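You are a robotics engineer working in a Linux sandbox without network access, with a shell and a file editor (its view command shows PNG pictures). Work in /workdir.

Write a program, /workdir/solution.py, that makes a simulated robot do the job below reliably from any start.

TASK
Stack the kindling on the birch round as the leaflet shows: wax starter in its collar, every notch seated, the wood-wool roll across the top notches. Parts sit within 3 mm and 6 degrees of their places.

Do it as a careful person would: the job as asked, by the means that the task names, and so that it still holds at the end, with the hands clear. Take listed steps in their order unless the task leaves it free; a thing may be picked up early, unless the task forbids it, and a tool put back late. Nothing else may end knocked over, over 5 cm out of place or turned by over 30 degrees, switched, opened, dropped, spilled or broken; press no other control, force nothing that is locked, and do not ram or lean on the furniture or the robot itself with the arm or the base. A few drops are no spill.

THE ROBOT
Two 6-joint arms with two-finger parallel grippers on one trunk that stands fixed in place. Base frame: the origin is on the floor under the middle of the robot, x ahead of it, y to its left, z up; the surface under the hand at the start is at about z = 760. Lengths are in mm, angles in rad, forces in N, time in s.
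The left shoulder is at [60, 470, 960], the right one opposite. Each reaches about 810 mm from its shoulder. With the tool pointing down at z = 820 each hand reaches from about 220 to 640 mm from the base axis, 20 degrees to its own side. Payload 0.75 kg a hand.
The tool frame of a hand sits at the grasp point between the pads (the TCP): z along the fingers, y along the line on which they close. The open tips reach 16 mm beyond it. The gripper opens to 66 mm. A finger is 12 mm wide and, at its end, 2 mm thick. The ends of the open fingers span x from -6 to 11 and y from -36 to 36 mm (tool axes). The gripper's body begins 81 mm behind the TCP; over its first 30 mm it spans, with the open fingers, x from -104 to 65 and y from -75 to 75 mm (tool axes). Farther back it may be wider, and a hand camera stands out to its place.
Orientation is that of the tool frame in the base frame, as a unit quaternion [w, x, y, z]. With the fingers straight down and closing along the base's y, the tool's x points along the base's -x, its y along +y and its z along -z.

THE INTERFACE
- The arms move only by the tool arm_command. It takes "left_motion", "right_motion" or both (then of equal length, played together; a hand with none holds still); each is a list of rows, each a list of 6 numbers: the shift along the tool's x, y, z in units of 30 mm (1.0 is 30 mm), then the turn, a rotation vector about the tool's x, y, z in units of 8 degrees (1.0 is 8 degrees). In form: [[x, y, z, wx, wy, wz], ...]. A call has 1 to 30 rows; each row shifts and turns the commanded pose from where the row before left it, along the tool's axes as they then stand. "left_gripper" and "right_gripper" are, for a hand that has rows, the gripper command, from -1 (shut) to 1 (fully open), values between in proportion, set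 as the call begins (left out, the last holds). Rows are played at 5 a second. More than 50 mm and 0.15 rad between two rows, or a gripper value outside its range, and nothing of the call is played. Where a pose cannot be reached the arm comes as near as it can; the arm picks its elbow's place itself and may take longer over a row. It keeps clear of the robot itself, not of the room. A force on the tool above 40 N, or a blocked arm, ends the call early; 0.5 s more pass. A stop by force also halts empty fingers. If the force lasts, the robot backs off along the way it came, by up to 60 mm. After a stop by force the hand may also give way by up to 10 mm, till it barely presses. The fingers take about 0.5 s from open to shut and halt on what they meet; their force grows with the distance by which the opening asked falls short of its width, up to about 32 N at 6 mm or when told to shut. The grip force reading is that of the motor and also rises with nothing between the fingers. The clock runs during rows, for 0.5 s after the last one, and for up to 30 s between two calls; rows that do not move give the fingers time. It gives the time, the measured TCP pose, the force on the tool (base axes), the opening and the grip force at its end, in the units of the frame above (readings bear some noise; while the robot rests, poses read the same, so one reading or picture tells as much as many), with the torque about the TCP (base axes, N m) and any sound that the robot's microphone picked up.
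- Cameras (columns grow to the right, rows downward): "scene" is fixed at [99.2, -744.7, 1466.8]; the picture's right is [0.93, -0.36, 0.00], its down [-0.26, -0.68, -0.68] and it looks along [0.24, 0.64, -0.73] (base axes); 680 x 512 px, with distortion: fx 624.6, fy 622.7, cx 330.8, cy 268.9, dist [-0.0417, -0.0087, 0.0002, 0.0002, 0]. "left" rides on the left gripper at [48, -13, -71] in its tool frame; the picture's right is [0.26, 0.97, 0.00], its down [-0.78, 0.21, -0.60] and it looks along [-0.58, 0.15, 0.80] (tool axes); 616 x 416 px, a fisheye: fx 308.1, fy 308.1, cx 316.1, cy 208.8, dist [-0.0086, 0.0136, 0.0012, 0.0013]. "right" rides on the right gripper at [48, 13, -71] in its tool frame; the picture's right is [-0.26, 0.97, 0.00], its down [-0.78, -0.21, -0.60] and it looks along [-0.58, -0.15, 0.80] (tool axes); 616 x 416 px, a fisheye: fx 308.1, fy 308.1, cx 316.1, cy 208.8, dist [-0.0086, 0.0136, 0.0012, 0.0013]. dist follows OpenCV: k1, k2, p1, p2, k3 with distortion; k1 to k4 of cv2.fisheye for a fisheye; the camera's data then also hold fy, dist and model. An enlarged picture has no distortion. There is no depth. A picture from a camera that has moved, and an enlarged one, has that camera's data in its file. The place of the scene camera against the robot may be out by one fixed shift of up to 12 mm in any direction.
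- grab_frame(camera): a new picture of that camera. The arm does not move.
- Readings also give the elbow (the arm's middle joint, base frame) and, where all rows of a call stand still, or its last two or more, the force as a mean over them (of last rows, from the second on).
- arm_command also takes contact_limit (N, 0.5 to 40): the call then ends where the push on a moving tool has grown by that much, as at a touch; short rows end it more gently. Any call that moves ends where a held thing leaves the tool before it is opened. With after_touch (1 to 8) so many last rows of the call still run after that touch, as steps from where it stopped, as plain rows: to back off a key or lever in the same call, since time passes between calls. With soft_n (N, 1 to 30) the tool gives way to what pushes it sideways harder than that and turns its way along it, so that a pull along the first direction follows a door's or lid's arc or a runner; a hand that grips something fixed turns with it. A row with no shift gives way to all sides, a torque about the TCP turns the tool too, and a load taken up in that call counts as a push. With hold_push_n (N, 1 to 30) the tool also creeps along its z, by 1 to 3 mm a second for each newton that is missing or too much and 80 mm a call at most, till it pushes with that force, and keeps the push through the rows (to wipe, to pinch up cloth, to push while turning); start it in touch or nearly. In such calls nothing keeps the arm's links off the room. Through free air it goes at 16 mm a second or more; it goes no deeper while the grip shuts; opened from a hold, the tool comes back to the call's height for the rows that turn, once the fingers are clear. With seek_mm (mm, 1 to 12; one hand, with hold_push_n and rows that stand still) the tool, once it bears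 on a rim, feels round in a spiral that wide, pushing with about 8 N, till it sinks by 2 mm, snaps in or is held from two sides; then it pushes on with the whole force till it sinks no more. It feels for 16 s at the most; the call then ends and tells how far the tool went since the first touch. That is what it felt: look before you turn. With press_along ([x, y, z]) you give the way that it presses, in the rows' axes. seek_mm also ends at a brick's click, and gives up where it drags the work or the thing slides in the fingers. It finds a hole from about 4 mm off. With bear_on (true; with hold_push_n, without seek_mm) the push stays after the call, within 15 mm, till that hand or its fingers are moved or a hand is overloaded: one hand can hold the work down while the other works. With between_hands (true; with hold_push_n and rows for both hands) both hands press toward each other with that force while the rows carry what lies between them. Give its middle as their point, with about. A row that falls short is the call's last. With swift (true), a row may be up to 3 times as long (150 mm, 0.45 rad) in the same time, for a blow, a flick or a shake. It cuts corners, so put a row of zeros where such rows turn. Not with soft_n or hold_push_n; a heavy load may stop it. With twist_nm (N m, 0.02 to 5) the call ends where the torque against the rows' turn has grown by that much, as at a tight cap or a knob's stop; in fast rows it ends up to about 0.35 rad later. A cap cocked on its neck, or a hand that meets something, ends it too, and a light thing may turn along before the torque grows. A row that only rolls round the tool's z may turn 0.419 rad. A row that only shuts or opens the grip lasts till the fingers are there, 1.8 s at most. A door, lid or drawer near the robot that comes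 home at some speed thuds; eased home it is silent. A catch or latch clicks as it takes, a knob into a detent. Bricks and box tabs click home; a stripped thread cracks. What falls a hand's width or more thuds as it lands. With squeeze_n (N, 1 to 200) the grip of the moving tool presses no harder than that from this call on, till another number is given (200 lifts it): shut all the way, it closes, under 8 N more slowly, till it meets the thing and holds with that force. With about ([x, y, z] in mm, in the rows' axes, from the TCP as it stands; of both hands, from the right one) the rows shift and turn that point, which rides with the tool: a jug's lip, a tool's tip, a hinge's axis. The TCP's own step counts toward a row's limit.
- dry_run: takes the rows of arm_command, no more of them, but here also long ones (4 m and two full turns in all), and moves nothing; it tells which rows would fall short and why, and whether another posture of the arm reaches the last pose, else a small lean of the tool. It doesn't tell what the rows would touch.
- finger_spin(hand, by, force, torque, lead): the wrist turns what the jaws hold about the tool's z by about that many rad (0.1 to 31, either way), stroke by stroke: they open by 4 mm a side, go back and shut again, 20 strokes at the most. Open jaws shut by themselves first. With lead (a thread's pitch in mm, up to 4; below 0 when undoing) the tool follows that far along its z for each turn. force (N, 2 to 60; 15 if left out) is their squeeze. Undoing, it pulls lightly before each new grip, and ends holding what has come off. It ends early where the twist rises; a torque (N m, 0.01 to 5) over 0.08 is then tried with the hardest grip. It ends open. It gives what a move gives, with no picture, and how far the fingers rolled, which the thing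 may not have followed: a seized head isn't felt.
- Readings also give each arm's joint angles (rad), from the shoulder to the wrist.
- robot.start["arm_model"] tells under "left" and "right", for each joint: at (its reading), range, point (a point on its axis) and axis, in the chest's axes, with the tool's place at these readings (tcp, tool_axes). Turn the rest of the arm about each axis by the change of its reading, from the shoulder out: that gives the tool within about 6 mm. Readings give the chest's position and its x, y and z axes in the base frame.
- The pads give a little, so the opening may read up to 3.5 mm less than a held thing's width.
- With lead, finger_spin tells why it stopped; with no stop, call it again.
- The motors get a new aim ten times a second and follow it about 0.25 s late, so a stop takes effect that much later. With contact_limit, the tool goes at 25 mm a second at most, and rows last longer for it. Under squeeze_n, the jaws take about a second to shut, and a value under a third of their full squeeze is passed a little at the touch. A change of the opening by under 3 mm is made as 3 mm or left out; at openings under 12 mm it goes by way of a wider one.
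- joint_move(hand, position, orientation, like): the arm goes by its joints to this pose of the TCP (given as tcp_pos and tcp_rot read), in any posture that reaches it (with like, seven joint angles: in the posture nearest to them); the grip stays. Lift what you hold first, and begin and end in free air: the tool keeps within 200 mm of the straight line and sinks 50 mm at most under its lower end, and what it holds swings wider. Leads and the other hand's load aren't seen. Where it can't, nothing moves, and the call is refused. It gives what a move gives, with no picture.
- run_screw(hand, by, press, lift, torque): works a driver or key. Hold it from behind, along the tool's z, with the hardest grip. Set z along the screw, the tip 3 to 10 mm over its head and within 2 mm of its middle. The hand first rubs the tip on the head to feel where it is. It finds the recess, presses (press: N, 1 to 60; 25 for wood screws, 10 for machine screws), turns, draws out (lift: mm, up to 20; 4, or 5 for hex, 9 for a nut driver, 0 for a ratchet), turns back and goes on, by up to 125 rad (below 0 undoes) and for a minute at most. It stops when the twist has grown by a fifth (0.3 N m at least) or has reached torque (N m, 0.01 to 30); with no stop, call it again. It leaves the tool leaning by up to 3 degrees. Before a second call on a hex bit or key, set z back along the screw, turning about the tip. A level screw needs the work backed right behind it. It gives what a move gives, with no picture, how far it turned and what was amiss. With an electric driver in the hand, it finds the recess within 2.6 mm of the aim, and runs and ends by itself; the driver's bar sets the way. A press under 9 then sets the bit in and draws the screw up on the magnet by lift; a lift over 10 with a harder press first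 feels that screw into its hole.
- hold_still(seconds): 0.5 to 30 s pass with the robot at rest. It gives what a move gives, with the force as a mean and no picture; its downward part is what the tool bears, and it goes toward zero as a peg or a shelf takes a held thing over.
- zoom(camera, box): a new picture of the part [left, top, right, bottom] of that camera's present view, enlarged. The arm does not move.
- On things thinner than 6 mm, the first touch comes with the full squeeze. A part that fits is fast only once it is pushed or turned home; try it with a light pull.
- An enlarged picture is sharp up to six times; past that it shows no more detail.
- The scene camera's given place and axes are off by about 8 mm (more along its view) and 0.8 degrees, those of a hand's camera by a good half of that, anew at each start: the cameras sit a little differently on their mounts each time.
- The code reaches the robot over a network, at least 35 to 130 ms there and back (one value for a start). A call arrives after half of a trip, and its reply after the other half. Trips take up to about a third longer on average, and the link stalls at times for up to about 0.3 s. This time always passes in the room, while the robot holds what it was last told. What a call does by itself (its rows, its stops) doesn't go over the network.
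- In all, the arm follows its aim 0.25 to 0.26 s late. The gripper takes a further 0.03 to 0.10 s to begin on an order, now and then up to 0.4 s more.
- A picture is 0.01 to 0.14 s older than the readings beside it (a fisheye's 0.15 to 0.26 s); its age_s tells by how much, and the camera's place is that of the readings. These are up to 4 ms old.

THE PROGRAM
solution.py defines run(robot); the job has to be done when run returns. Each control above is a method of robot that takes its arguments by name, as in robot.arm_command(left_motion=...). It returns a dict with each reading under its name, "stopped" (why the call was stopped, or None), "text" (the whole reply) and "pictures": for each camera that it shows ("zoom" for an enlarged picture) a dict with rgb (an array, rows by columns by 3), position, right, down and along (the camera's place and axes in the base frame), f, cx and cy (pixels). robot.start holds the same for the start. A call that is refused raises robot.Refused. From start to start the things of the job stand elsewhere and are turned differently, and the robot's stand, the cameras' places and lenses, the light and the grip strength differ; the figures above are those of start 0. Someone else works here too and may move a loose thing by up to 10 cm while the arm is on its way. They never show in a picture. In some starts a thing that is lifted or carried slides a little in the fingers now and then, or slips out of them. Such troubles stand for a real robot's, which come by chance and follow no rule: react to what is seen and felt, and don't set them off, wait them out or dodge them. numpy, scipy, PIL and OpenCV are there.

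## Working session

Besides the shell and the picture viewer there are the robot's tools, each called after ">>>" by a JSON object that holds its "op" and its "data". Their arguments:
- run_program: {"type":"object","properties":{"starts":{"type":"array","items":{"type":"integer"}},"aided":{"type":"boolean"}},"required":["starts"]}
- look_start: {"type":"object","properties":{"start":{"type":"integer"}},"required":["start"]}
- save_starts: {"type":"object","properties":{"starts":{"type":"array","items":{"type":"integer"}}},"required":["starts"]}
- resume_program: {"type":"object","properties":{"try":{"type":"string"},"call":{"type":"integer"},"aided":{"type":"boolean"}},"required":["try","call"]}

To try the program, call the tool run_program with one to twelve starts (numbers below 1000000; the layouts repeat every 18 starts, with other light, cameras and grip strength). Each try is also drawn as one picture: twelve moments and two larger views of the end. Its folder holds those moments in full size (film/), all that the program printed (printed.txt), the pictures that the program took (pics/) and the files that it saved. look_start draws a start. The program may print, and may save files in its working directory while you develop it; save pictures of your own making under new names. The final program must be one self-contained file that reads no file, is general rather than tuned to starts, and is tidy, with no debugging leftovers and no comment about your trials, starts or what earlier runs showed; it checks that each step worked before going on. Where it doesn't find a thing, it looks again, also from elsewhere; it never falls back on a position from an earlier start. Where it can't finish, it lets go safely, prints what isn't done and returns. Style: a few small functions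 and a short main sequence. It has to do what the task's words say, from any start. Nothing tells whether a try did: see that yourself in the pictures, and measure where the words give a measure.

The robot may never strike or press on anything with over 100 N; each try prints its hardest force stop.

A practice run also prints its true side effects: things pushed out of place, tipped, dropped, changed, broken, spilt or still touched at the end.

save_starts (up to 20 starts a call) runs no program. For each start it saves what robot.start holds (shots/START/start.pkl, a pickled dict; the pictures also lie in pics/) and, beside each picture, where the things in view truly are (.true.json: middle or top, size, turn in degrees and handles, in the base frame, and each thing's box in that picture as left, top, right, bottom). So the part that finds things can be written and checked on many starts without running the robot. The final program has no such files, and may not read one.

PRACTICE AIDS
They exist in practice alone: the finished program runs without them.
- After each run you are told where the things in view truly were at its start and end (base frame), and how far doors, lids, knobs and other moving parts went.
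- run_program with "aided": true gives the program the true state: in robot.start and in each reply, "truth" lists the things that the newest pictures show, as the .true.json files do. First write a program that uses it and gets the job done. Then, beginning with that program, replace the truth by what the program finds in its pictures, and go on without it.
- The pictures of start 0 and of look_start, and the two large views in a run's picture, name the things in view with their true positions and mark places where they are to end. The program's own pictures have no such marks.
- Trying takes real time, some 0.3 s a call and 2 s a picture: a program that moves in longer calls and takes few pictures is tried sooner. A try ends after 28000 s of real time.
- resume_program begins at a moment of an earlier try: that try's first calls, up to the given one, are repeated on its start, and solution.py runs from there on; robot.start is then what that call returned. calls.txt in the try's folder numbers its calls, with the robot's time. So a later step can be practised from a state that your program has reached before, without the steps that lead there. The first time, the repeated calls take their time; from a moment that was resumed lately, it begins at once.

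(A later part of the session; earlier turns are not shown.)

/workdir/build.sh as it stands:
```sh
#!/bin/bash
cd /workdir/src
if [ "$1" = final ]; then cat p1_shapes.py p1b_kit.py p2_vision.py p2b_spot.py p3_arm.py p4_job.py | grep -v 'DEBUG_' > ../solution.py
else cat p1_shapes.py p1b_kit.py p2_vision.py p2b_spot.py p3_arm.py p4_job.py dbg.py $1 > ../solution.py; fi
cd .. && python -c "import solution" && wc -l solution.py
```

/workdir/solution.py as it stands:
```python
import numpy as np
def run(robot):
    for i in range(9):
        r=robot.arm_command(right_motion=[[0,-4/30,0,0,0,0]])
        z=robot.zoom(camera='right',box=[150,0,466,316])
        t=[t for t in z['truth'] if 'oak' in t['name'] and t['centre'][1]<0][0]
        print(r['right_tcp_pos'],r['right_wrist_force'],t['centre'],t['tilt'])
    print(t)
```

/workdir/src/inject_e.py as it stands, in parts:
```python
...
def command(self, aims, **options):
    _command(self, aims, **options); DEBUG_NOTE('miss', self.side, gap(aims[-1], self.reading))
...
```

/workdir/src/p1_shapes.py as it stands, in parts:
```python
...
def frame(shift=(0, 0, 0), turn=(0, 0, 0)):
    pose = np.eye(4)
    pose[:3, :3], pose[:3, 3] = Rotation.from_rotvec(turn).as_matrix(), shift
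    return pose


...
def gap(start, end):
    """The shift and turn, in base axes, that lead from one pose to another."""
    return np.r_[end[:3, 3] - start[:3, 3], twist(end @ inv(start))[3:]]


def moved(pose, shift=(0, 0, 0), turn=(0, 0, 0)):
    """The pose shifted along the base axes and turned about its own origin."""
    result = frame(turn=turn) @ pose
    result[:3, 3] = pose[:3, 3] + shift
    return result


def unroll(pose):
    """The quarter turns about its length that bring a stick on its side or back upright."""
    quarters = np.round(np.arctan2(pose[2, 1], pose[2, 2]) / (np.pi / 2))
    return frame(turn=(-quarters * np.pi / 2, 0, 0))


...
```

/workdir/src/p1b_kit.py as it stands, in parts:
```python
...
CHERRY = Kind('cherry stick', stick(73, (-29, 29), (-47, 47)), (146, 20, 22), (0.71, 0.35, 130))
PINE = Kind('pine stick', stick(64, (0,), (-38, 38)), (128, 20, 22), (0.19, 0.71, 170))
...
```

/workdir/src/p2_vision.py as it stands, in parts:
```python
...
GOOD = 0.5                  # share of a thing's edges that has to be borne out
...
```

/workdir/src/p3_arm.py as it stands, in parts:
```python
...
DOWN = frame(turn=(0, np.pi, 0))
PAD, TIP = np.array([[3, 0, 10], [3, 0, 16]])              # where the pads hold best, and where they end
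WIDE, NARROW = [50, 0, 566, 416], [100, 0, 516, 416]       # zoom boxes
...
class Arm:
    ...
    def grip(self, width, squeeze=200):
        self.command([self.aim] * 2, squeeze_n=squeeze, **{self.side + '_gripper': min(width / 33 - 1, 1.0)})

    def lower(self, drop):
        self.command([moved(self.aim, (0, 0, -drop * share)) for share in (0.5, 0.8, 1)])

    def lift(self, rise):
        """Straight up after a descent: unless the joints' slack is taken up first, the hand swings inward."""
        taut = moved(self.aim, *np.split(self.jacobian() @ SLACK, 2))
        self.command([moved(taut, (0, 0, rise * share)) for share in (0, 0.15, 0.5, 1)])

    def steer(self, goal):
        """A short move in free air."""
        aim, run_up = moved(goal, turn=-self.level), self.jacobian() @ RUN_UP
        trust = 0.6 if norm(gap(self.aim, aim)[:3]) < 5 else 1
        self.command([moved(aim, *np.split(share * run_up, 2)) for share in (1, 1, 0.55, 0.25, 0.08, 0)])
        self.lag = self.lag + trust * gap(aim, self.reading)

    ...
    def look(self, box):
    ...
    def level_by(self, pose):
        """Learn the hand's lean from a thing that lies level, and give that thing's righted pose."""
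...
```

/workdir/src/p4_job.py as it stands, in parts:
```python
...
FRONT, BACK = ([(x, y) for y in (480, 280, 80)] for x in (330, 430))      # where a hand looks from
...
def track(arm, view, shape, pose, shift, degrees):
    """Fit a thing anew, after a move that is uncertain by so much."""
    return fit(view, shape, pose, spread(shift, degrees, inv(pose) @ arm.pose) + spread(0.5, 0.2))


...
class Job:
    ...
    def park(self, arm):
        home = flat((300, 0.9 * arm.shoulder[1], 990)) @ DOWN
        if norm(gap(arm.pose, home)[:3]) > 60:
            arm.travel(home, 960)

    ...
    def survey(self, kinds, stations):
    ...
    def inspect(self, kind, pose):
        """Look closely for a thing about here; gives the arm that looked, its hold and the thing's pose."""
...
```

>>> {"op": "resume_program", "data": {"try": "033_start127", "call": 94, "aided": true}}

```text
start 127: the program ran to its end; ended at 176 s after 18 calls; force stops 0; side effects: none; picture: runs/036_start127/film.png
truly, at the start (base frame, mm): birch round middle [415.0, 121.0, 784.0], turned -91.0 degrees; notched oak stick middle [368.0, 518.0, 776.0], turned 179.0 degrees; notched oak stick middle [370.0, -215.0, 776.0], turned -180.0 degrees; notched birch stick middle [370.0, -268.0, 776.0], turned -180.0 degrees; notched birch stick middle [366.0, 413.0, 776.0], turned 179.0 degrees; notched cherry stick middle [367.0, 465.0, 776.0], turned 179.0 degrees; notched cherry stick middle [370.0, -109.0, 776.0], turned -180.0 degrees; notched pine stick middle [370.0, -162.0, 776.0], turned -180.0 degrees; notched pine stick middle [364.0, 360.0, 776.0], turned 179.0 degrees; wax starter middle [333.0, 304.0, 777.0], turned 89.0 degrees; wood-wool roll middle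 [370.0, -54.0, 779.0], turned 90.0 degrees; black kindling tray middle [370.0, -160.0, 765.0], turned -90.0 degrees; green kindling tray middle [366.0, 411.0, 765.0], turned -91.0 degrees; remote power key middle [550.0, 472.0, 784.0], slid to -0.0 (shut 0.0, open 2.0); remote louder key middle [584.0, 470.0, 784.0], slid to -0.0 (shut 0.0, open 2.0); remote channel key middle [584.0, 490.0, 784.0], slid to -0.0 (shut 0.0, open 2.0)
truly, at the end (base frame, mm): birch round middle [415.0, 121.0, 784.0], turned -91.0 degrees; notched oak stick middle [368.0, 518.0, 776.0], turned 179.0 degrees; notched oak stick middle [372.0, -197.0, 775.0], turned 179.0 degrees; notched birch stick middle [371.0, -268.0, 776.0], turned -180.0 degrees; notched birch stick middle [366.0, 413.0, 776.0], turned 179.0 degrees; notched cherry stick middle [367.0, 466.0, 776.0], turned 179.0 degrees; notched cherry stick middle [370.0, -109.0, 776.0], turned -180.0 degrees; notched pine stick middle [392.0, -162.0, 776.0], turned -179.0 degrees; notched pine stick middle [364.0, 360.0, 776.0], turned 179.0 degrees; wax starter middle [415.0, 122.0, 802.0], turned 76.0 degrees; wood-wool roll middle [370.0, -54.0, 779.0], turned 90.0 degrees; black kindling tray middle [370.0, -160.0, 765.0], turned -90.0 degrees; right table drawer middle [410.0, -200.0, 650.0], slid to 0.0 (shut 0.0, open 330.0); teaspoon middle [590.0, -240.0, 767.0], turned 170.0 degrees; flat t-shirt basket middle [380.0, -465.0, 775.0], turned 90.0 degrees; green kindling tray middle [366.0, 411.0, 765.0], turned -91.0 degrees
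truly, parts that move: remote power key slides from 0 (shut) to 2 (open) mm: -0 at the start, -0 to -0 on the way, -0 at the end; remote louder key slides from 0 (shut) to 2 (open) mm: -0 at the start, -0 to -0 on the way, -0 at the end; remote channel key slides from 0 (shut) to 2 (open) mm: -0 at the start, -0 to -0 on the way, -0 at the end; right table drawer slides from 0 (shut) to 330 (open) mm: 0 at the start, 0 to 0 on the way, 0 at the end
[390.7, -202.2, 801.1] [-1.8, 0.4, 17.9] [372.0, -197.0, 775.0] 90
[390.7, -202.2, 801.2] [0.3, 3.9, 15.7] [372.0, -197.0, 775.0] 90
[390.5, -202.4, 801.2] [3.8, 7.0, 12.5] [372.0, -197.0, 775.0] 90
[390.3, -205.5, 802.0] [4.1, 8.3, 11.9] [372.0, -198.0, 776.0] 83
[390.2, -210.3, 803.1] [2.3, 5.2, 15.5] [372.0, -202.0, 778.0] 68
[390.2, -226.6, 795.4] [0.4, 0.9, 1.4] [372.0, -197.0, 775.0] 90
[388.4, -231.0, 792.5] [2.5, 2.9, 0.9] [372.0, -197.0, 775.0] 90
[387.3, -235.6, 790.3] [4.4, 2.7, -0.5] [372.0, -197.0, 775.0] 90
[386.8, -240.0, 788.3] [4.6, 2.5, -1.1] [372.0, -197.0, 775.0] 90
{'name': 'notched oak stick', 'centre': [372.0, -197.0, 775.0], 'size': [182.0, 20.0, 22.0], 'yaw': 179.0, 'tilt': 90, 'foot_top_z': [765.0, 785.0]}
```

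```bash
cd /workdir && cp final_v4.py solution.py; for f in runs/*/rolls.txt; do echo $f; cat $f | cut -c1-110; done | head -170
```

```text
runs/024_start19/rolls.txt
3.5 1.5 l cher way -1 tilt 90->90 touch y0.1 z1.0 F16 end y34 z-3 F-0,2 
3.5 1.5 l cher way -1 tilt 90->90 touch y0.3 z0.6 F12 end y34 z-3 F1,2 
3.5 1.5 l pine way +1 tilt 90->90 touch y-0.9 z0.4 F10 end y35 z-4 F-1,1 
3.5 1.5 l pine way +1 tilt 90->90 touch y0.5 z0.5 F8 end y36 z-3 F-1,1 
3.5 1.5 r cher way +1 tilt 0->90 touch y-0.4 z0.4 F7 end y32 z-5 F-7,1 
3.5 1.5 r cher way +1 tilt 0->90 touch y0.5 z0.5 F7 end y32 z-4 F-7,1 
3.5 1.5 r pine way +1 tilt 90->90 touch y0.3 z0.7 F8 end y32 z-4 F-5,0 
3.5 1.5 r pine way +1 tilt 90->90 touch y0.7 z1.3 F7 end y32 z-2 F-4,1 
5 1 l cher way -1 tilt 90->90 touch y-0.1 z0.7 F11 end y33 z-2 F0,0 
5 1 l cher way -1 tilt 90->90 touch y0.2 z0.8 F11 end y34 z-2 F0,3 
5 1 l pine way +1 tilt 90->90 touch y0.7 z0.5 F10 end y36 z-4 F-2,1 
5 1 l pine way +1 tilt 90->90 touch y0.9 z0.5 F7 end y37 z-3 F0,1 
5 1 r cher way -1 tilt 90->0 touch y-0.2 z0.5 F8 end y39 z-16 F6,-3 
5 1 r cher way -1 tilt 90->0 touch y-0.8 z0.9 F6 end y39 z-14 F6,-4 
5 1 r pine way +1 tilt 90->90 touch y-0.4 z0.5 F9 end y31 z-3 F-5,1 
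5 1 r pine way +1 tilt 90->90 touch y0.5 z1.1 F8 end y32 z-4 F-5,1 
5 3 l cher way -1 tilt 90->90 touch y0.1 z0.6 F16 end y33 z-3 F1,2 
5 3 l cher way -1 tilt 90->90 touch y0.1 z0.9 F19 end y35 z-4 F1,2 
5 3 l pine way +1 tilt 90->90 touch y0.0 z0.5 F16 end y35 z-5 F-0,1 
5 3 l pine way -1 tilt 0->90 touch y-0.5 z0.6 F17 end y31 z-6 F3,0 
5 3 r cher way +1 tilt 0->90 touch y1.0 z0.7 F10 end y32 z-7 F-7,2 
5 3 r cher way -1 tilt 90->0 touch y-1.0 z1.4 F11 end y39 z-17 F6,-4 
5 3 r pine way +1 tilt 90->0 touch y0.7 z0.5 F10 end y32 z-6 F-5,2 
5 3 r pine way -1 tilt 0->90 touch y-0.5 z0.4 F11 end y35 z-12 F6,-2 
8 1 l cher way -1 tilt 90->90 touch y0.5 z0.4 F8 end y34 z-1 F0,1 
8 1 l cher way -1 tilt 90->90 touch y1.4 z1.1 F14 end y35 z-2 F0,1 
8 1 l pine way +1 tilt 90->90 touch y0.2 z0.2 F5 end y36 z-3 F-1,0 
8 1 l pine way +1 tilt 90->90 touch y0.7 z0.3 F7 end y36 z-4 F-2,1 
8 1 r cher way +1 tilt 0->90 touch y0.4 z0.9 F6 end y33 z-4 F-7,2 
8 1 r cher way -1 tilt 90->90 touch y0.9 z2.2 F7 end y39 z-15 F7,-4 
8 1 r pine way +1 tilt 90->90 touch y0.2 z0.5 F9 end y32 z-3 F-5,2 
8 1 r pine way -1 tilt 0->90 touch y-0.1 z0.4 F5 end y36 z-11 F5,-2 
8 3 l cher way +1 tilt 0->90 touch y-0.2 z0.5 F16 end y35 z-6 F-1,1 
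8 3 l cher way -1 tilt 90->90 touch y-0.2 z0.5 F14 end y33 z-3 F0,2 
8 3 l pine way +1 tilt 90->0 touch y-0.5 z0.4 F14 end y35 z-5 F-1,2 
8 3 l pine way -1 tilt 0->90 touch y-0.6 z0.2 F16 end y32 z-5 F3,1 
8 3 r cher way +1 tilt 0->90 touch y-0.0 z0.4 F9 end y32 z-6 F-6,0 
8 3 r cher way -1 tilt 90->0 touch y-0.3 z0.9 F8 end y40 z-17 F6,-2 
8 3 r pine way +1 tilt 90->0 touch y1.0 z0.8 F8 end y32 z-4 F-5,1 
8 3 r pine way -1 tilt 0->90 touch y-0.9 z0.3 F9 end y35 z-12 F6,-2 
runs/025_start19/rolls.txt
10 3 l cher way -1 tilt 90->90 touch y0.2 z0.8 F15 end y33 z-3 F-0,2 
10 3 l cher way -1 tilt 90->90 touch y0.3 z0.9 F18 end y34 z-2 F1,2 
10 3 l pine way +1 tilt 90->90 touch y-0.3 z0.8 F17 end y36 z-4 F-1,0 
10 3 r cher way -1 tilt 90->0 touch y-0.8 z1.4 F10 end y38 z-13 F5,-2 
10 3 r cher way -1 tilt 90->0 touch y-0.9 z1.1 F10 end y38 z-14 F5,-1 
10 3 r pine way +1 tilt 90->90 touch y-0.2 z0.7 F11 end y32 z-6 F-5,1 
10 3 r pine way +1 tilt 90->90 touch y0.1 z0.5 F12 end y31 z-5 F-5,1 
10 5 l cher way -1 tilt 90->0 touch y-0.5 z0.5 F22 end y33 z-5 F0,2 
10 5 l cher way -1 tilt 90->0 touch y0.2 z0.1 F21 end y34 z-5 F1,3 
10 5 l pine way +1 tilt 90->0 touch y0.2 z0.2 F20 end y36 z-6 F-1,2 
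10 5 r cher way +1 tilt 0->90 touch y-0.8 z0.5 F12 end y32 z-7 F-6,2 
10 5 r cher way +1 tilt 0->90 touch y1.5 z0.2 F10 end y32 z-8 F-7,2 
10 5 r pine way +1 tilt 90->0 touch y0.3 z1.3 F14 end y32 z-7 F-5,1 
10 5 r pine way +1 tilt 90->90 touch y0.8 z1.2 F16 end y32 z-8 F-4,1 
11 4 l cher way +1 tilt 0->90 touch y-0.3 z0.6 F21 end y36 z-7 F-1,1 
11 4 l cher way +1 tilt 0->90 touch y-0.6 z0.4 F20 end y35 z-6 F-0,2 
11 4 l pine way -1 tilt 0->90 touch y0.0 z0.5 F20 end y32 z-7 F3,1 
11 4 r cher way -1 tilt 90->0 touch y-0.9 z1.1 F10 end y39 z-13 F4,-2 
11 4 r cher way -1 tilt 90->0 touch y1.0 z0.3 F13 end y37 z-13 F6,1 
11 4 r pine way +1 tilt 90->90 touch y0.3 z0.6 F13 end y32 z-6 F-4,1 
11 4 r pine way -1 tilt 0->90 touch y-0.9 z0.2 F11 end y31 z-6 F8,6 
8 5 l cher way +1 tilt 0->90 touch y-0.1 z0.2 F23 end y35 z-7 F-1,1 
8 5 l cher way +1 tilt 0->90 touch y-0.2 z0.3 F22 end y35 z-7 F-0,2 
8 5 l pine way -1 tilt 0->90 touch y0.5 z-0.3 F20 end y31 z-8 F3,2 
8 5 r cher way +1 tilt 0->90 touch y0.2 z0.4 F9 end y31 z-8 F-5,0 
8 5 r cher way +1 tilt 0->90 touch y0.5 z0.4 F12 end y32 z-8 F-6,1 
8 5 r pine way -1 tilt 0->90 touch y-0.0 z0.4 F15 end y32 z-8 F4,1 
8 5 r pine way -1 tilt 0->90 touch y-0.5 z0.3 F13 end y34 z-12 F6,1 
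8 7 l cher way -1 tilt 90->0 touch y-0.6 z0.7 F30 end y30 z-5 F-3,5 STOP
8 7 l cher way -1 tilt 90->0 touch y0.3 z0.9 F29 end y34 z-7 F-1,2 
8 7 r cher way +1 tilt 0->0 touch y0.8 z0.3 F12 end y31 z-10 F-6,2 
8 7 r cher way +1 tilt 0->90 touch y2.6 z1.5 F16 end y33 z-11 F-6,1 
8 7 r pine way +1 tilt 90->0 touch y0.4 z0.4 F17 end y32 z-9 F-4,1 
8 7 r pine way +1 tilt 90->0 touch y0.8 z0.6 F20 end y32 z-10 F-5,2 
Mishap('the left arm stopped in row 3 (left hand): the force
```

```bash
cd /workdir && cat > src/probe_roll.py <<'E'

def tstate(name, y):
    t = min((t for t in STATE['truth'] if name in t['name']), key=lambda t: abs(t['centre'][1] - y)); return t['centre'][1], t['tilt']
VARIANTS = [('A', 9.5, 5.3, 0, 0), ('B', 7, 4, 0.33, 0), ('C', 7, 3, 0, 14), ('D', 9, 4, 0.33, 0), ('E', 5.5, 4, 0.4, 0)]
def _run(robot):
    job = Job(robot); hard, easy = itertools.cycle(VARIANTS), itertools.cycle(VARIANTS[1:]); out = []
    for arm in job.arms: job.park(arm)
    job.survey([CHERRY, PINE], FRONT)
    for kind in (CHERRY, PINE):
        poses = []
        for _, k, p in job.hints:
            if k is kind and all(norm(gap(p, q)[:2]) > 60 for q in poses): poses.append(p)
        for pose in poses[:2]:
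            job.builder = min(job.arms, key=lambda arm: norm(pose[:3, 3] - arm.shoulder)); way0 = -1 if kind is PINE else 1
            for k in range(10):
                try:
                    if k == 0 or share < GOOD: arm, hand, pose = job.inspect(kind, pose)
                    arm.grip(36); arm.steer(moved(pose @ hand, (0, 0, 32)))
                    pose, share, _ = track(arm, arm.look(WIDE), kind.shape, pose, 2.5, 1); pose = arm.level_by(pose)
                    if share < GOOD: continue
                    before = tstate(kind.name, pose[1, 3])
                    name, inside, depth, slope, push = next(hard if pose[2, 2] < .7 else easy)
                    way = (1 if unroll(pose)[2, 1] < 0 else -1) if pose[2, 2] < .7 else way0
                    half, high = (11, 10) if abs(pose[2, 2]) < .7 else (10, 11)
                    top = pose @ unroll(pose) @ frame((14.5, (half - inside) * way, high)); tips = top @ DOWN @ frame(-TIP)
                    arm.grip(0); arm.steer(moved(tips, (0, 0, 12))); arm.lower(gap(tips, arm.pose)[2] + depth)
                    g0, f0 = gap(tips, arm.pose)[:3], STATE['F']; stop = ''
                    try:
                        if push: arm.command([moved(arm.aim, way * o * top[:3, 1]) for o in np.arange(0, 37, 2)], hold_push_n=push)
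                        else: arm.command([moved(arm.aim, way * o * top[:3, 1] - (0, 0, slope * max(o - 8, 0))) for o in range(4, 37, 4)])
                    except Mishap: stop = 'STOP'
                    g1, f1 = gap(tips, arm.pose)[:3], STATE['F']
                    arm.lift(50 if push else 35); arm, hand, pose = job.inspect(kind, pose); after = tstate(kind.name, pose[1, 3])
                    out.append(f'{name} {before[1]}->{after[1]} {arm.side[0]} {kind.name[:4]} way {way:+d} dy {(after[0]-before[0])*way:.0f} touch y{g0[1]*way:.1f} z{g0[2]:.1f} F{f0[2]:.0f} end y{g1[1]*way:.0f} z{g1[2]:.0f} F{f1[1]:.0f},{f1[2]:.0f} {stop}')
                    open('rolls.txt', 'w').write('\n'.join(sorted(out)) + '\n')
                except Exception as e: out.append(repr(e)[:60]); break
    open('rolls.txt', 'w').write('\n'.join(sorted(out)) + '\n')
E
./build.sh probe_roll.py
```

```text
1075 solution.py
```

>>> {"op": "run_program", "data": {"starts": [127,19,129], "aided": true}}

```text
start 127: the program ran to its end; ended at 769 s after 473 calls; force stops 8, the hardest at 48 N; side effects: none; picture: runs/037_start127/film.png
truly, at the start (base frame, mm): birch round middle [415.0, 121.0, 784.0], turned -91.0 degrees; notched oak stick middle [368.0, 518.0, 776.0], turned 179.0 degrees; notched oak stick middle [370.0, -215.0, 776.0], turned -180.0 degrees; notched birch stick middle [370.0, -268.0, 776.0], turned -180.0 degrees; notched birch stick middle [366.0, 413.0, 776.0], turned 179.0 degrees; notched cherry stick middle [367.0, 465.0, 776.0], turned 179.0 degrees; notched cherry stick middle [370.0, -109.0, 776.0], turned -180.0 degrees; notched pine stick middle [370.0, -162.0, 776.0], turned -180.0 degrees; notched pine stick middle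 [364.0, 360.0, 776.0], turned 179.0 degrees; wax starter middle [333.0, 304.0, 777.0], turned 89.0 degrees; wood-wool roll middle [370.0, -54.0, 779.0], turned 90.0 degrees; black kindling tray middle [370.0, -160.0, 765.0], turned -90.0 degrees; green kindling tray middle [366.0, 411.0, 765.0], turned -91.0 degrees; remote power key middle [550.0, 472.0, 784.0], slid to -0.0 (shut 0.0, open 2.0); remote louder key middle [584.0, 470.0, 784.0], slid to -0.0 (shut 0.0, open 2.0); remote channel key middle [584.0, 490.0, 784.0], slid to -0.0 (shut 0.0, open 2.0)
truly, at the end (base frame, mm): birch round middle [415.0, 121.0, 784.0], turned -91.0 degrees; notched oak stick middle [371.0, 519.0, 776.0], turned 179.0 degrees; notched oak stick middle [374.0, -248.0, 776.0], turned 177.0 degrees; notched birch stick middle [372.0, -269.0, 776.0], turned 177.0 degrees; notched birch stick middle [369.0, 412.0, 776.0], turned 176.0 degrees; notched cherry stick middle [315.0, 454.0, 777.0], turned 170.0 degrees; notched cherry stick middle [293.0, -104.0, 781.0], turned 166.0 degrees; notched pine stick middle [375.0, -208.0, 776.0], turned 174.0 degrees; notched pine stick middle [367.0, 349.0, 775.0], turned -180.0 degrees; wax starter middle [336.0, 304.0, 777.0], turned 89.0 degrees; wood-wool roll middle [373.0, -53.0, 779.0], turned 90.0 degrees; green kindling tray middle [369.0, 410.0, 765.0], turned -91.0 degrees; orange t-shirt middle [366.0, -476.0, 803.0], its own corners (two of the hem, then the upper outer ends) [[409.0, -395.0, 768.0], [436.0, -562.0, 778.0], [383.0, -540.0, 767.0], [366.0, -441.0, 767.0]], the middle of its top edge [308.0, -563.0, 773.0], 19% lying open; flat t-shirt basket middle [380.0, -465.0, 775.0], turned 90.0 degrees; remote power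 key middle [550.0, 472.0, 784.0], slid to -0.0 (shut 0.0, open 2.0); left table drawer middle [410.0, 500.0, 650.0], slid to 0.0 (shut 0.0, open 330.0)
truly, parts that move: remote power key slides from 0 (shut) to 2 (open) mm: -0 at the start, -0 to -0 on the way, -0 at the end; remote louder key slides from 0 (shut) to 2 (open) mm: -0 at the start, -0 to -0 on the way, -0 at the end; remote channel key slides from 0 (shut) to 2 (open) mm: -0 at the start, -0 to -0 on the way, -0 at the end; right table drawer slides from 0 (shut) to 330 (open) mm: 0 at the start, 0 to 0 on the way, 0 at the end; left table drawer slides from 0 (shut) to 330 (open) mm: 0 at the start, 0 to 0 on the way, 0 at the end
real 797 s steps 0 mishaps 0

start 19: the program ran to its end; ended at 758 s after 484 calls; force stops 3, the hardest at 50 N; side effects: none; picture: runs/037_start19/film.png
truly, at the start (base frame, mm): birch round middle [415.0, 121.0, 784.0], turned -91.0 degrees; notched oak stick middle [368.0, 518.0, 776.0], turned 179.0 degrees; notched oak stick middle [370.0, -215.0, 776.0], turned -180.0 degrees; notched birch stick middle [370.0, -268.0, 776.0], turned -180.0 degrees; notched birch stick middle [366.0, 413.0, 776.0], turned 179.0 degrees; notched cherry stick middle [367.0, 465.0, 776.0], turned 179.0 degrees; notched cherry stick middle [370.0, -109.0, 776.0], turned -180.0 degrees; notched pine stick middle [370.0, -162.0, 776.0], turned -180.0 degrees; notched pine stick middle [364.0, 360.0, 776.0], turned 179.0 degrees; wax starter middle [333.0, 304.0, 777.0], turned 89.0 degrees; wood-wool roll middle [370.0, -54.0, 779.0], turned 90.0 degrees; black kindling tray middle [370.0, -160.0, 765.0], turned -90.0 degrees; green kindling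 tray middle [366.0, 411.0, 765.0], turned -91.0 degrees; remote power key middle [550.0, 472.0, 784.0], slid to -0.0 (shut 0.0, open 2.0); teaspoon middle [590.0, -240.0, 767.0], turned 170.0 degrees; remote louder key middle [584.0, 470.0, 784.0], slid to -0.0 (shut 0.0, open 2.0)
truly, at the end (base frame, mm): birch round middle [415.0, 121.0, 784.0], turned -91.0 degrees; notched oak stick middle [374.0, 527.0, 776.0], turned 177.0 degrees; notched oak stick middle [381.0, -276.0, 776.0], turned -176.0 degrees; notched birch stick middle [380.0, -296.0, 776.0], turned -176.0 degrees; notched birch stick middle [368.0, 422.0, 776.0], turned -174.0 degrees; notched cherry stick middle [287.0, 479.0, 781.0], turned 167.0 degrees; notched cherry stick middle [328.0, -129.0, 779.0], turned 161.0 degrees; notched pine stick middle [255.0, -235.0, 779.0], turned -168.0 degrees; notched pine stick middle [328.0, 365.0, 776.0], turned 175.0 degrees; wax starter middle [338.0, 299.0, 777.0], turned 83.0 degrees; wood-wool roll middle [369.0, -62.0, 779.0], turned 92.0 degrees; green kindling tray middle [368.0, 410.0, 765.0], turned -91.0 degrees; orange t-shirt middle [366.0, -476.0, 803.0], its own corners (two of the hem, then the upper outer ends) [[409.0, -395.0, 768.0], [436.0, -562.0, 778.0], [383.0, -540.0, 767.0], [366.0, -441.0, 767.0]], the middle of its top edge [308.0, -563.0, 773.0], 19% lying open; flat t-shirt basket middle [380.0, -465.0, 775.0], turned 90.0 degrees; left table drawer middle [410.0, 500.0, 650.0], slid to 0.0 (shut 0.0, open 330.0); remote power key middle [550.0, 472.0, 784.0], slid to -0.0 (shut 0.0, open 2.0)
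truly, parts that move: remote power key slides from 0 (shut) to 2 (open) mm: -0 at the start, -0 to -0 on the way, -0 at the end; remote louder key slides from 0 (shut) to 2 (open) mm: -0 at the start, -0 to -0 on the way, -0 at the end; remote channel key slides from 0 (shut) to 2 (open) mm: -0 at the start, -0 to -0 on the way, -0 at the end; right table drawer slides from 0 (shut) to 330 (open) mm: 0 at the start, 0 to 0 on the way, 0 at the end; left table drawer slides from 0 (shut) to 330 (open) mm: 0 at the start, 0 to 0 on the way, 0 at the end
real 810 s steps 0 mishaps 0

start 129: the program ran to its end; ended at 779 s after 455 calls; force stops 0; side effects: none; picture: runs/037_start129/film.png
truly, at the start (base frame, mm): birch round middle [476.0, 117.0, 784.0], turned -93.0 degrees; notched oak stick middle [470.0, 518.0, 776.0], turned -180.0 degrees; notched oak stick middle [468.0, -213.0, 776.0], turned -180.0 degrees; notched birch stick middle [468.0, -266.0, 776.0], turned -180.0 degrees; notched birch stick middle [470.0, 412.0, 776.0], turned -180.0 degrees; notched cherry stick middle [470.0, 465.0, 776.0], turned -180.0 degrees; notched cherry stick middle [468.0, -107.0, 776.0], turned -180.0 degrees; notched pine stick middle [468.0, -160.0, 776.0], turned -180.0 degrees; notched pine stick middle [470.0, 359.0, 776.0], turned -180.0 degrees; wax starter middle [440.0, 303.0, 777.0], turned 90.0 degrees; wood-wool roll middle [468.0, -52.0, 779.0], turned 90.0 degrees; black kindling tray middle [468.0, -158.0, 765.0], turned -90.0 degrees; right table drawer middle [510.0, -200.0, 650.0], slid to 0.0 (shut 0.0, open 330.0); green kindling tray middle [470.0, 410.0, 765.0], turned -90.0 degrees; teaspoon middle [690.0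, -240.0, 767.0], turned 170.0 degrees; orange t-shirt middle [466.0, -476.0, 803.0], its own corners (two of the hem, then the upper outer ends) [[509.0, -395.0, 768.0], [535.0, -563.0, 778.0], [482.0, -541.0, 767.0], [465.0, -441.0, 767.0]], the middle of its top edge [408.0, -564.0, 773.0], 19% lying open
truly, at the end (base frame, mm): birch round middle [476.0, 117.0, 784.0], turned -93.0 degrees; notched oak stick middle [472.0, 528.0, 776.0], turned -180.0 degrees; notched oak stick middle [467.0, -244.0, 776.0], turned 177.0 degrees; notched birch stick middle [468.0, -267.0, 776.0], turned 179.0 degrees; notched birch stick middle [478.0, 414.0, 776.0], turned -173.0 degrees; notched cherry stick middle [405.0, 461.0, 779.0], turned -162.0 degrees; notched cherry stick middle [438.0, -109.0, 779.0], turned 161.0 degrees; notched pine stick middle [427.0, -188.0, 778.0], turned 153.0 degrees; notched pine stick middle [413.0, 355.0, 779.0], turned 171.0 degrees; wax starter middle [440.0, 296.0, 777.0], turned 88.0 degrees; wood-wool roll middle [469.0, -50.0, 779.0], turned 91.0 degrees; green kindling tray middle [473.0, 410.0, 765.0], turned -90.0 degrees; orange t-shirt middle [466.0, -476.0, 803.0], its own corners (two of the hem, then the upper outer ends) [[509.0, -395.0, 768.0], [535.0, -563.0, 778.0], [482.0, -541.0, 767.0], [465.0, -441.0, 767.0]], the middle of its top edge [408.0, -564.0, 773.0], 19% lying open; left table drawer middle [510.0, 500.0, 650.0], slid to 0.0 (shut 0.0, open 330.0); flat t-shirt basket middle [480.0, -465.0, 775.0], turned 90.0 degrees; remote power key middle [650.0, 472.0, 784.0], slid to -0.0 (shut 0.0, open 2.0)
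truly, parts that move: right table drawer slides from 0 (shut) to 330 (open) mm: 0 at the start, 0 to 0 on the way, 0 at the end; left table drawer slides from 0 (shut) to 330 (open) mm: 0 at the start, 0 to 0 on the way, 0 at the end; remote power key slides from 0 (shut) to 2 (open) mm: -0 at the start, -0 to -0 on the way, -0 at the end; remote louder key slides from 0 (shut) to 2 (open) mm: -0 at the start, -0 to -0 on the way, -0 at the end; remote channel key slides from 0 (shut) to 2 (open) mm: -0 at the start, -0 to -0 on the way, -0 at the end
real 866 s steps 0 mishaps 0
```

```bash
cd /workdir && cp final_v4.py solution.py; cat runs/037_*/rolls.txt | sort | cut -c1-100
```

```text
A 89->0 r cher way -1 dy 18 touch y6.3 z0.1 F11 end y45 z-17 F7,-3 
A 89->88 l cher way -1 dy 27 touch y-0.7 z-0.4 F18 end y21 z-1 F6,18 
A 90->0 l pine way +1 dy 21 touch y0.2 z0.1 F22 end y37 z-7 F-1,2 
A 90->0 r pine way +1 dy 12 touch y0.0 z0.7 F18 end y32 z-8 F-5,1 
A 90->3 l cher way -1 dy 17 touch y1.3 z-0.9 F25 end y35 z-6 F-1,4 
A 90->89 r cher way -1 dy 33 touch y0.8 z-0.5 F9 end y29 z-1 F8,10 
A 90->90 l cher way -1 dy -1 touch y-0.2 z-1.1 F24 end y34 z-5 F-0,2 
A 90->90 l cher way -1 dy -5 touch y-1.1 z-4.9 F2 end y29 z-7 F3,4 
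A 90->90 l pine way +1 dy 0 touch y-0.2 z0.4 F26 end y35 z-6 F-1,3 
A 90->90 l pine way +1 dy 0 touch y-0.5 z0.5 F26 end y36 z-6 F0,2 
A 90->90 l pine way +1 dy 0 touch y0.5 z0.8 F17 end y37 z-8 F-0,2 
A 90->90 r cher way -1 dy -0 touch y-0.9 z0.4 F14 end y38 z-18 F5,-3 
A 90->90 r cher way -1 dy -0 touch y0.1 z1.1 F12 end y35 z-19 F8,-2 
A 90->90 r cher way -1 dy -0 touch y0.9 z0.7 F15 end y39 z-19 F7,-4 
B 0->0 l pine way -1 dy -1 touch y-0.5 z0.6 F19 end y32 z-16 F2,2 
B 0->0 r cher way +1 dy -5 touch y-0.2 z0.6 F11 end y31 z-17 F-6,2 
B 0->177 r cher way +1 dy 32 touch y-1.1 z-3.1 F3 end y22 z-8 F-11,12 
B 0->3 l cher way +1 dy 3 touch y0.1 z-1.8 F7 end y7 z-3 F-10,20 
B 0->90 l pine way -1 dy 12 touch y0.3 z-0.3 F15 end y31 z-16 F3,3 
B 0->90 r cher way +1 dy 11 touch y-0.1 z0.8 F11 end y32 z-15 F-6,2 
B 0->90 r cher way +1 dy 11 touch y2.4 z0.8 F10 end y34 z-16 F-10,2 
B 0->90 r pine way -1 dy 13 touch y0.9 z0.6 F13 end y27 z-11 F7,9 
B 0->90 r pine way -1 dy 16 touch y-0.6 z0.6 F12 end y20 z-6 F8,12 
B 0->90 r pine way -1 dy 20 touch y0.2 z0.6 F16 end y27 z-9 F6,11 
B 1->90 l pine way -1 dy 18 touch y-0.7 z0.7 F16 end y37 z-11 F-1,2 
B 1->91 r pine way -1 dy 15 touch y-0.7 z0.1 F14 end y25 z-10 F7,11 
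B 3->90 l cher way +1 dy 10 touch y0.4 z-0.7 F19 end y35 z-16 F-1,2 
B 88->1 l cher way -1 dy -0 touch y0.8 z0.1 F18 end y26 z-17 F1,3 
B 89->4 r cher way -1 dy 7 touch y0.7 z-0.3 F13 end y19 z-7 F10,12 
B 90->0 l pine way +1 dy 22 touch y0.4 z1.7 F17 end y36 z-14 F-1,1 
B 90->0 r cher way -1 dy 18 touch y-0.0 z0.4 F8 end y36 z-15 F2,0 
B 90->0 r cher way -1 dy 18 touch y-0.4 z1.1 F16 end y37 z-18 F2,0 
B 90->0 r cher way -1 dy 18 touch y-1.6 z0.8 F11 end y34 z-19 F3,1 
B 90->0 r pine way +1 dy 13 touch y-0.5 z0.8 F11 end y31 z-14 F-4,1 
B 90->20 r cher way -1 dy 12 touch y-0.3 z0.6 F11 end y32 z-19 F8,3 
B 90->3 l cher way -1 dy 11 touch y-0.1 z-0.2 F22 end y33 z-14 F1,2 
B 90->4 l cher way -1 dy 8 touch y-0.4 z-1.2 F23 end y34 z-13 F0,4 
B 90->90 l cher way -1 dy -2 touch y-1.1 z-3.5 F2 end y19 z-9 F11,19 
B 90->90 l pine way +1 dy 0 touch y0.2 z0.1 F22 end y2 z1 F1,0 STOP
B 90->90 l pine way +1 dy 0 touch y0.3 z0.6 F16 end y1 z1 F1,-0 STOP
B 90->90 l pine way +1 dy 1 touch y0.1 z-3.8 F4 end y19 z-8 F-9,17 
C 0->0 r pine way -1 dy 1 touch y2.2 z-2.6 F2 end y8 z-10 F12,14 
C 0->3 r pine way -1 dy -1 touch y0.3 z-2.0 F3 end y15 z-16 F11,14 
C 0->90 l cher way +1 dy 14 touch y0.2 z1.1 F16 end y31 z-21 F-4,21 
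C 0->90 l pine way -1 dy 12 touch y-0.8 z-1.6 F11 end y30 z-24 F5,21 
C 0->90 l pine way -1 dy 9 touch y0.0 z0.5 F17 end y27 z-21 F6,17 
C 0->90 r cher way +1 dy 3 touch y-0.8 z0.7 F6 end y31 z-21 F-10,13 
C 0->90 r cher way +1 dy 4 touch y-0.6 z0.7 F12 end y29 z-21 F-12,14 
C 0->90 r cher way +1 dy 8 touch y-0.4 z0.7 F11 end y30 z-21 F-9,10 
C 0->90 r pine way -1 dy 19 touch y-0.9 z0.4 F12 end y25 z-8 F6,14 
C 1->1 r pine way -1 dy 2 touch y-0.6 z0.4 F14 end y19 z-19 F9,17 
C 1->90 l pine way -1 dy 10 touch y0.7 z-0.4 F12 end y33 z-23 F3,8 
C 3->90 l cher way +1 dy 8 touch y1.0 z-0.6 F15 end y29 z-25 F-5,12 
C 3->90 l cher way +1 dy 9 touch y0.1 z0.4 F15 end y31 z-25 F-1,27 
C 90->0 l cher way -1 dy 20 touch y0.7 z1.3 F17 end y36 z-18 F0,9 
C 90->0 l pine way +1 dy 18 touch y1.0 z1.4 F17 end y34 z-19 F0,22 
C 90->0 r cher way -1 dy 18 touch y-0.9 z1.3 F10 end y30 z-15 F-0,19 
C 90->0 r pine way +1 dy 10 touch y-2.0 z0.7 F13 end y26 z-19 F-12,16 
C 90->0 r pine way +1 dy 9 touch y-0.4 z0.5 F14 end y29 z-19 F-8,15 
C 90->0 r pine way +1 dy 9 touch y0.2 z0.4 F9 end y28 z-20 F-11,14 
C 90->4 l cher way -1 dy 8 touch y1.7 z-1.0 F17 end y28 z-25 F8,22 
C 90->90 l cher way -1 dy -0 touch y-0.0 z0.7 F23 end y25 z-20 F5,10 
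C 90->90 l cher way -1 dy -5 touch y-0.7 z-0.5 F18 end y25 z-23 F6,17 
C 90->90 l pine way +1 dy -3 touch y0.2 z-1.0 F11 end y29 z-23 F-0,7 STOP
C 90->90 l pine way +1 dy 0 touch y-0.9 z0.3 F16 end y31 z-20 F0,1 STOP
C 90->90 r cher way -1 dy -3 touch y1.7 z-1.0 F2 end y16 z-9 F13,15 
C 90->90 r cher way -1 dy 1 touch y-1.5 z-1.4 F2 end y7 z-13 F14,15 
D 0->0 l pine way -1 dy -1 touch y-0.7 z-0.0 F22 end y30 z-16 F5,6 
D 0->3 r pine way -1 dy -0 touch y0.9 z-3.7 F2 end y19 z-10 F10,9 
D 0->90 l pine way -1 dy 21 touch y-1.5 z-2.9 F7 end y36 z-15 F1,3 
D 0->90 r cher way +1 dy 10 touch y0.6 z0.2 F11 end y32 z-16 F-6,1 
D 0->90 r pine way -1 dy 16 touch y-0.0 z0.4 F14 end y25 z-8 F7,13 
D 1->1 l cher way +1 dy 22 touch y0.2 z0.5 F18 end y8 z-0 F-11,28 
D 177->91 r cher way -1 dy 6 touch y-0.4 z-0.5 F9 end y36 z-17 F3,1 
D 2->90 r cher way +1 dy 11 touch y2.2 z0.1 F10 end y33 z-19 F-8,2 
D 3->1 r pine way -1 dy -0 touch y0.4 z-3.4 F3 end y26 z-12 F9,7 
D 3->90 l cher way +1 dy 6 touch y0.4 z-0.6 F18 end y34 z-15 F1,2 
D 4->4 r cher way +1 dy 37 touch y0.7 z-1.3 F11 end y31 z-1 F-11,21 
D 89->0 r pine way +1 dy 16 touch y-0.5 z-0.1 F13 end y32 z-17 F-5,2 
D 89->1 r pine way +1 dy -14 touch y0.5 z0.5 F13 end y30 z-15 F-4,1 
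D 90->0 l pine way +1 dy 4 touch y0.9 z0.2 F20 end y11 z-4 F0,-4 STOP
D 90->0 r pine way +1 dy 12 touch y1.2 z0.5 F15 end y33 z-15 F-5,2 
D 90->1 l pine way +1 dy 17 touch y0.0 z-0.0 F12 end y37 z-13 F-1,3 
D 90->90 l cher way -1 dy -5 touch y-0.0 z-3.9 F4 end y24 z-9 F8,16 
D 90->90 l cher way -1 dy -6 touch y0.4 z-1.4 F13 end y16 z-6 F11,21 
D 90->90 l cher way -1 dy 2 touch y-0.9 z-3.9 F2 end y31 z-14 F1,4 
D 90->90 l pine way +1 dy 0 touch y-0.6 z0.3 F21 end y-0 z1 F1,0 STOP
D 90->90 l pine way +1 dy 0 touch y0.0 z0.2 F15 end y2 z1 F1,1 STOP
D 90->90 r cher way -1 dy -13 touch y6.4 z-3.3 F2 end y39 z-22 F8,-0 
D 90->90 r cher way -1 dy 1 touch y1.5 z-2.2 F3 end y25 z-7 F11,10 
E 0->1 l pine way -1 dy -1 touch y-1.2 z-4.5 F4 end y12 z-11 F11,19 
E 0->90 l cher way +1 dy 20 touch y0.3 z1.1 F17 end y33 z-13 F-2,9 
E 0->90 l cher way +1 dy 5 touch y0.9 z0.1 F20 end y9 z-3 F1,-2 STOP
E 0->90 l pine way -1 dy 10 touch y-0.6 z0.4 F14 end y32 z-19 F2,2 
E 0->90 l pine way -1 dy 8 touch y-1.1 z0.1 F22 end y29 z-17 F4,7 
E 0->90 r cher way +1 dy 9 touch y0.6 z0.7 F11 end y31 z-19 F-5,2 
E 0->90 r pine way -1 dy 15 touch y-0.5 z-0.0 F15 end y18 z-6 F10,14 
E 0->90 r pine way -1 dy 19 touch y0.7 z0.3 F12 end y23 z-7 F7,15 
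E 1->89 l cher way +1 dy 13 touch y-0.1 z0.2 F15 end y34 z-15 F0,2 
E 1->89 r pine way -1 dy 4 touch y-0.7 z0.2 F17 end y33 z-17 F5,4 
E 3->89 r pine way -1 dy 10 touch y-1.2 z-0.3 F10 end y35 z-19 F3,1 
E 4->90 l cher way +1 dy 3 touch y-0.5 z0.3 F27 end y23 z-16 F-10,22 
E 90->0 l pine way +1 dy 8 touch y0.8 z0.3 F19 end y11 z-6 F1,-5 STOP
E 90->0 r pine way +1 dy 13 touch y0.6 z0.5 F13 end y33 z-18 F-5,2 
E 90->2 r cher way -1 dy 9 touch y0.3 z-0.1 F10 end y34 z-22 F7,2 
E 90->3 l cher way -1 dy 10 touch y-0.8 z-0.4 F20 end y34 z-15 F-0,3 
E 90->4 l cher way -1 dy 6 touch y0.1 z-1.1 F20 end y33 z-15 F0,4 
E 90->89 l cher way -1 dy 21 touch y-1.6 z-0.3 F16 end y19 z-1 F6,36 
E 90->90 l pine way +1 dy -1 touch y1.1 z-3.2 F2 end y20 z-11 F-6,14 
E 90->90 l pine way +1 dy 1 touch y-0.3 z0.6 F20 end y0 z1 F0,0 STOP
E 90->90 l pine way +1 dy 1 touch y-0.7 z0.3 F22 end y1 z1 F1,-0 STOP
E 90->90 r cher way -1 dy -5 touch y1.7 z-0.2 F11 end y34 z-18 F7,1 
E 91->1 r pine way +1 dy -1 touch y-0.3 z-0.4 F15 end y30 z-17 F-3,2 
E 91->3 r cher way -1 dy 6 touch y-1.5 z0.9 F14 end y29 z-17 F9,4 
Mishap('the left arm stopped in row 5 (left hand): the held 
TypeError('cannot unpack non-iterable NoneType object')
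TypeError('cannot unpack non-iterable NoneType object')
```

```bash
cd /workdir && cat > src/probe_roll.py <<'E'

def tstate(name, y):
    t = min((t for t in STATE['truth'] if name in t['name']), key=lambda t: abs(t['centre'][1] - y)); return t['centre'][1], t['tilt']
VARIANTS = [('F', 6.5, 1.5, 3, 3), ('G', 8.5, 1.5, 5, 3), ('H', 6.5, 2.5, 2, 4)]
def _run(robot):
    job = Job(robot); hard, easy = itertools.cycle(VARIANTS), itertools.cycle(VARIANTS[1:]+VARIANTS[:1]); out = []
    for arm in job.arms: job.park(arm)
    job.survey([CHERRY, PINE], FRONT)
    for kind in (CHERRY, PINE):
        poses = []
        for _, k, p in job.hints:
            if k is kind and all(norm(gap(p, q)[:2]) > 60 for q in poses): poses.append(p)
        for pose in poses[:2]:
            job.builder = min(job.arms, key=lambda arm: norm(pose[:3, 3] - arm.shoulder)); way0 = -1 if kind is PINE else 1
            for k in range(6):
                try:
                    if k == 0 or share < GOOD: arm, hand, pose = job.inspect(kind, pose)
                    arm.grip(36); arm.steer(moved(pose @ hand, (0, 0, 32)))
                    pose, share, _ = track(arm, arm.look(WIDE), kind.shape, pose, 2.5, 1); pose = arm.level_by(pose)
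                    if share < GOOD: continue
                    before = tstate(kind.name, pose[1, 3])
                    name, inside, depth, turn, sink = next(hard if pose[2, 2] < .7 else easy)
                    way = (1 if unroll(pose)[2, 1] < 0 else -1) if pose[2, 2] < .7 else way0
                    half, high = (11, 10) if abs(pose[2, 2]) < .7 else (10, 11)
                    top = pose @ unroll(pose) @ frame((14.5, (half - inside) * way, high)); tips = top @ DOWN @ frame(-TIP); side = way * top[:3, 1]
                    arm.grip(0); arm.steer(moved(tips, (0, 0, 12))); arm.lower(gap(tips, arm.pose)[2])
                    for _ in range(6):
                        if gap(arm.aim, arm.pose)[2] > depth: break
                        arm.lower(1.2)
                    g0, f0, start = gap(tips, arm.pose)[:3], STATE['F'], arm.pose; stop = ''; path = []
                    try:
                        for _ in range(14):
                            gone, deep = gap(start, arm.pose)[:3] @ side, gap(arm.aim, start)[2]
                            path.append(f'{gone:.0f}/{gap(start, arm.pose)[2]:.0f}/{STATE["F"][2]:.0f}')
                            if gone > inside + 22: break
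                            arm.command([moved(arm.aim, 3.5 * side - (0, 0, sink * (gone > turn and deep < 14)))])
                    except Mishap: stop = 'STOP'
                    arm.lift(35); x0 = pose[0, 3]; arm, hand, pose = job.inspect(kind, pose); after = tstate(kind.name, pose[1, 3])
                    out.append(f'{name} {before[1]}->{after[1]} {arm.side[0]} {kind.name[:4]} way {way:+d} dy {(after[0]-before[0])*way:.0f} dx {pose[0,3]-x0:.0f} touch y{g0[1]*way:.1f} z{g0[2]:.1f} {stop} | {" ".join(path)}')
                    open('rolls.txt', 'w').write('\n'.join(sorted(out)) + '\n')
                except Exception as e: out.append(repr(e)[:60]); break
    open('rolls.txt', 'w').write('\n'.join(sorted(out)) + '\n')
E
./build.sh probe_roll.py
```

```text
1080 solution.py
```

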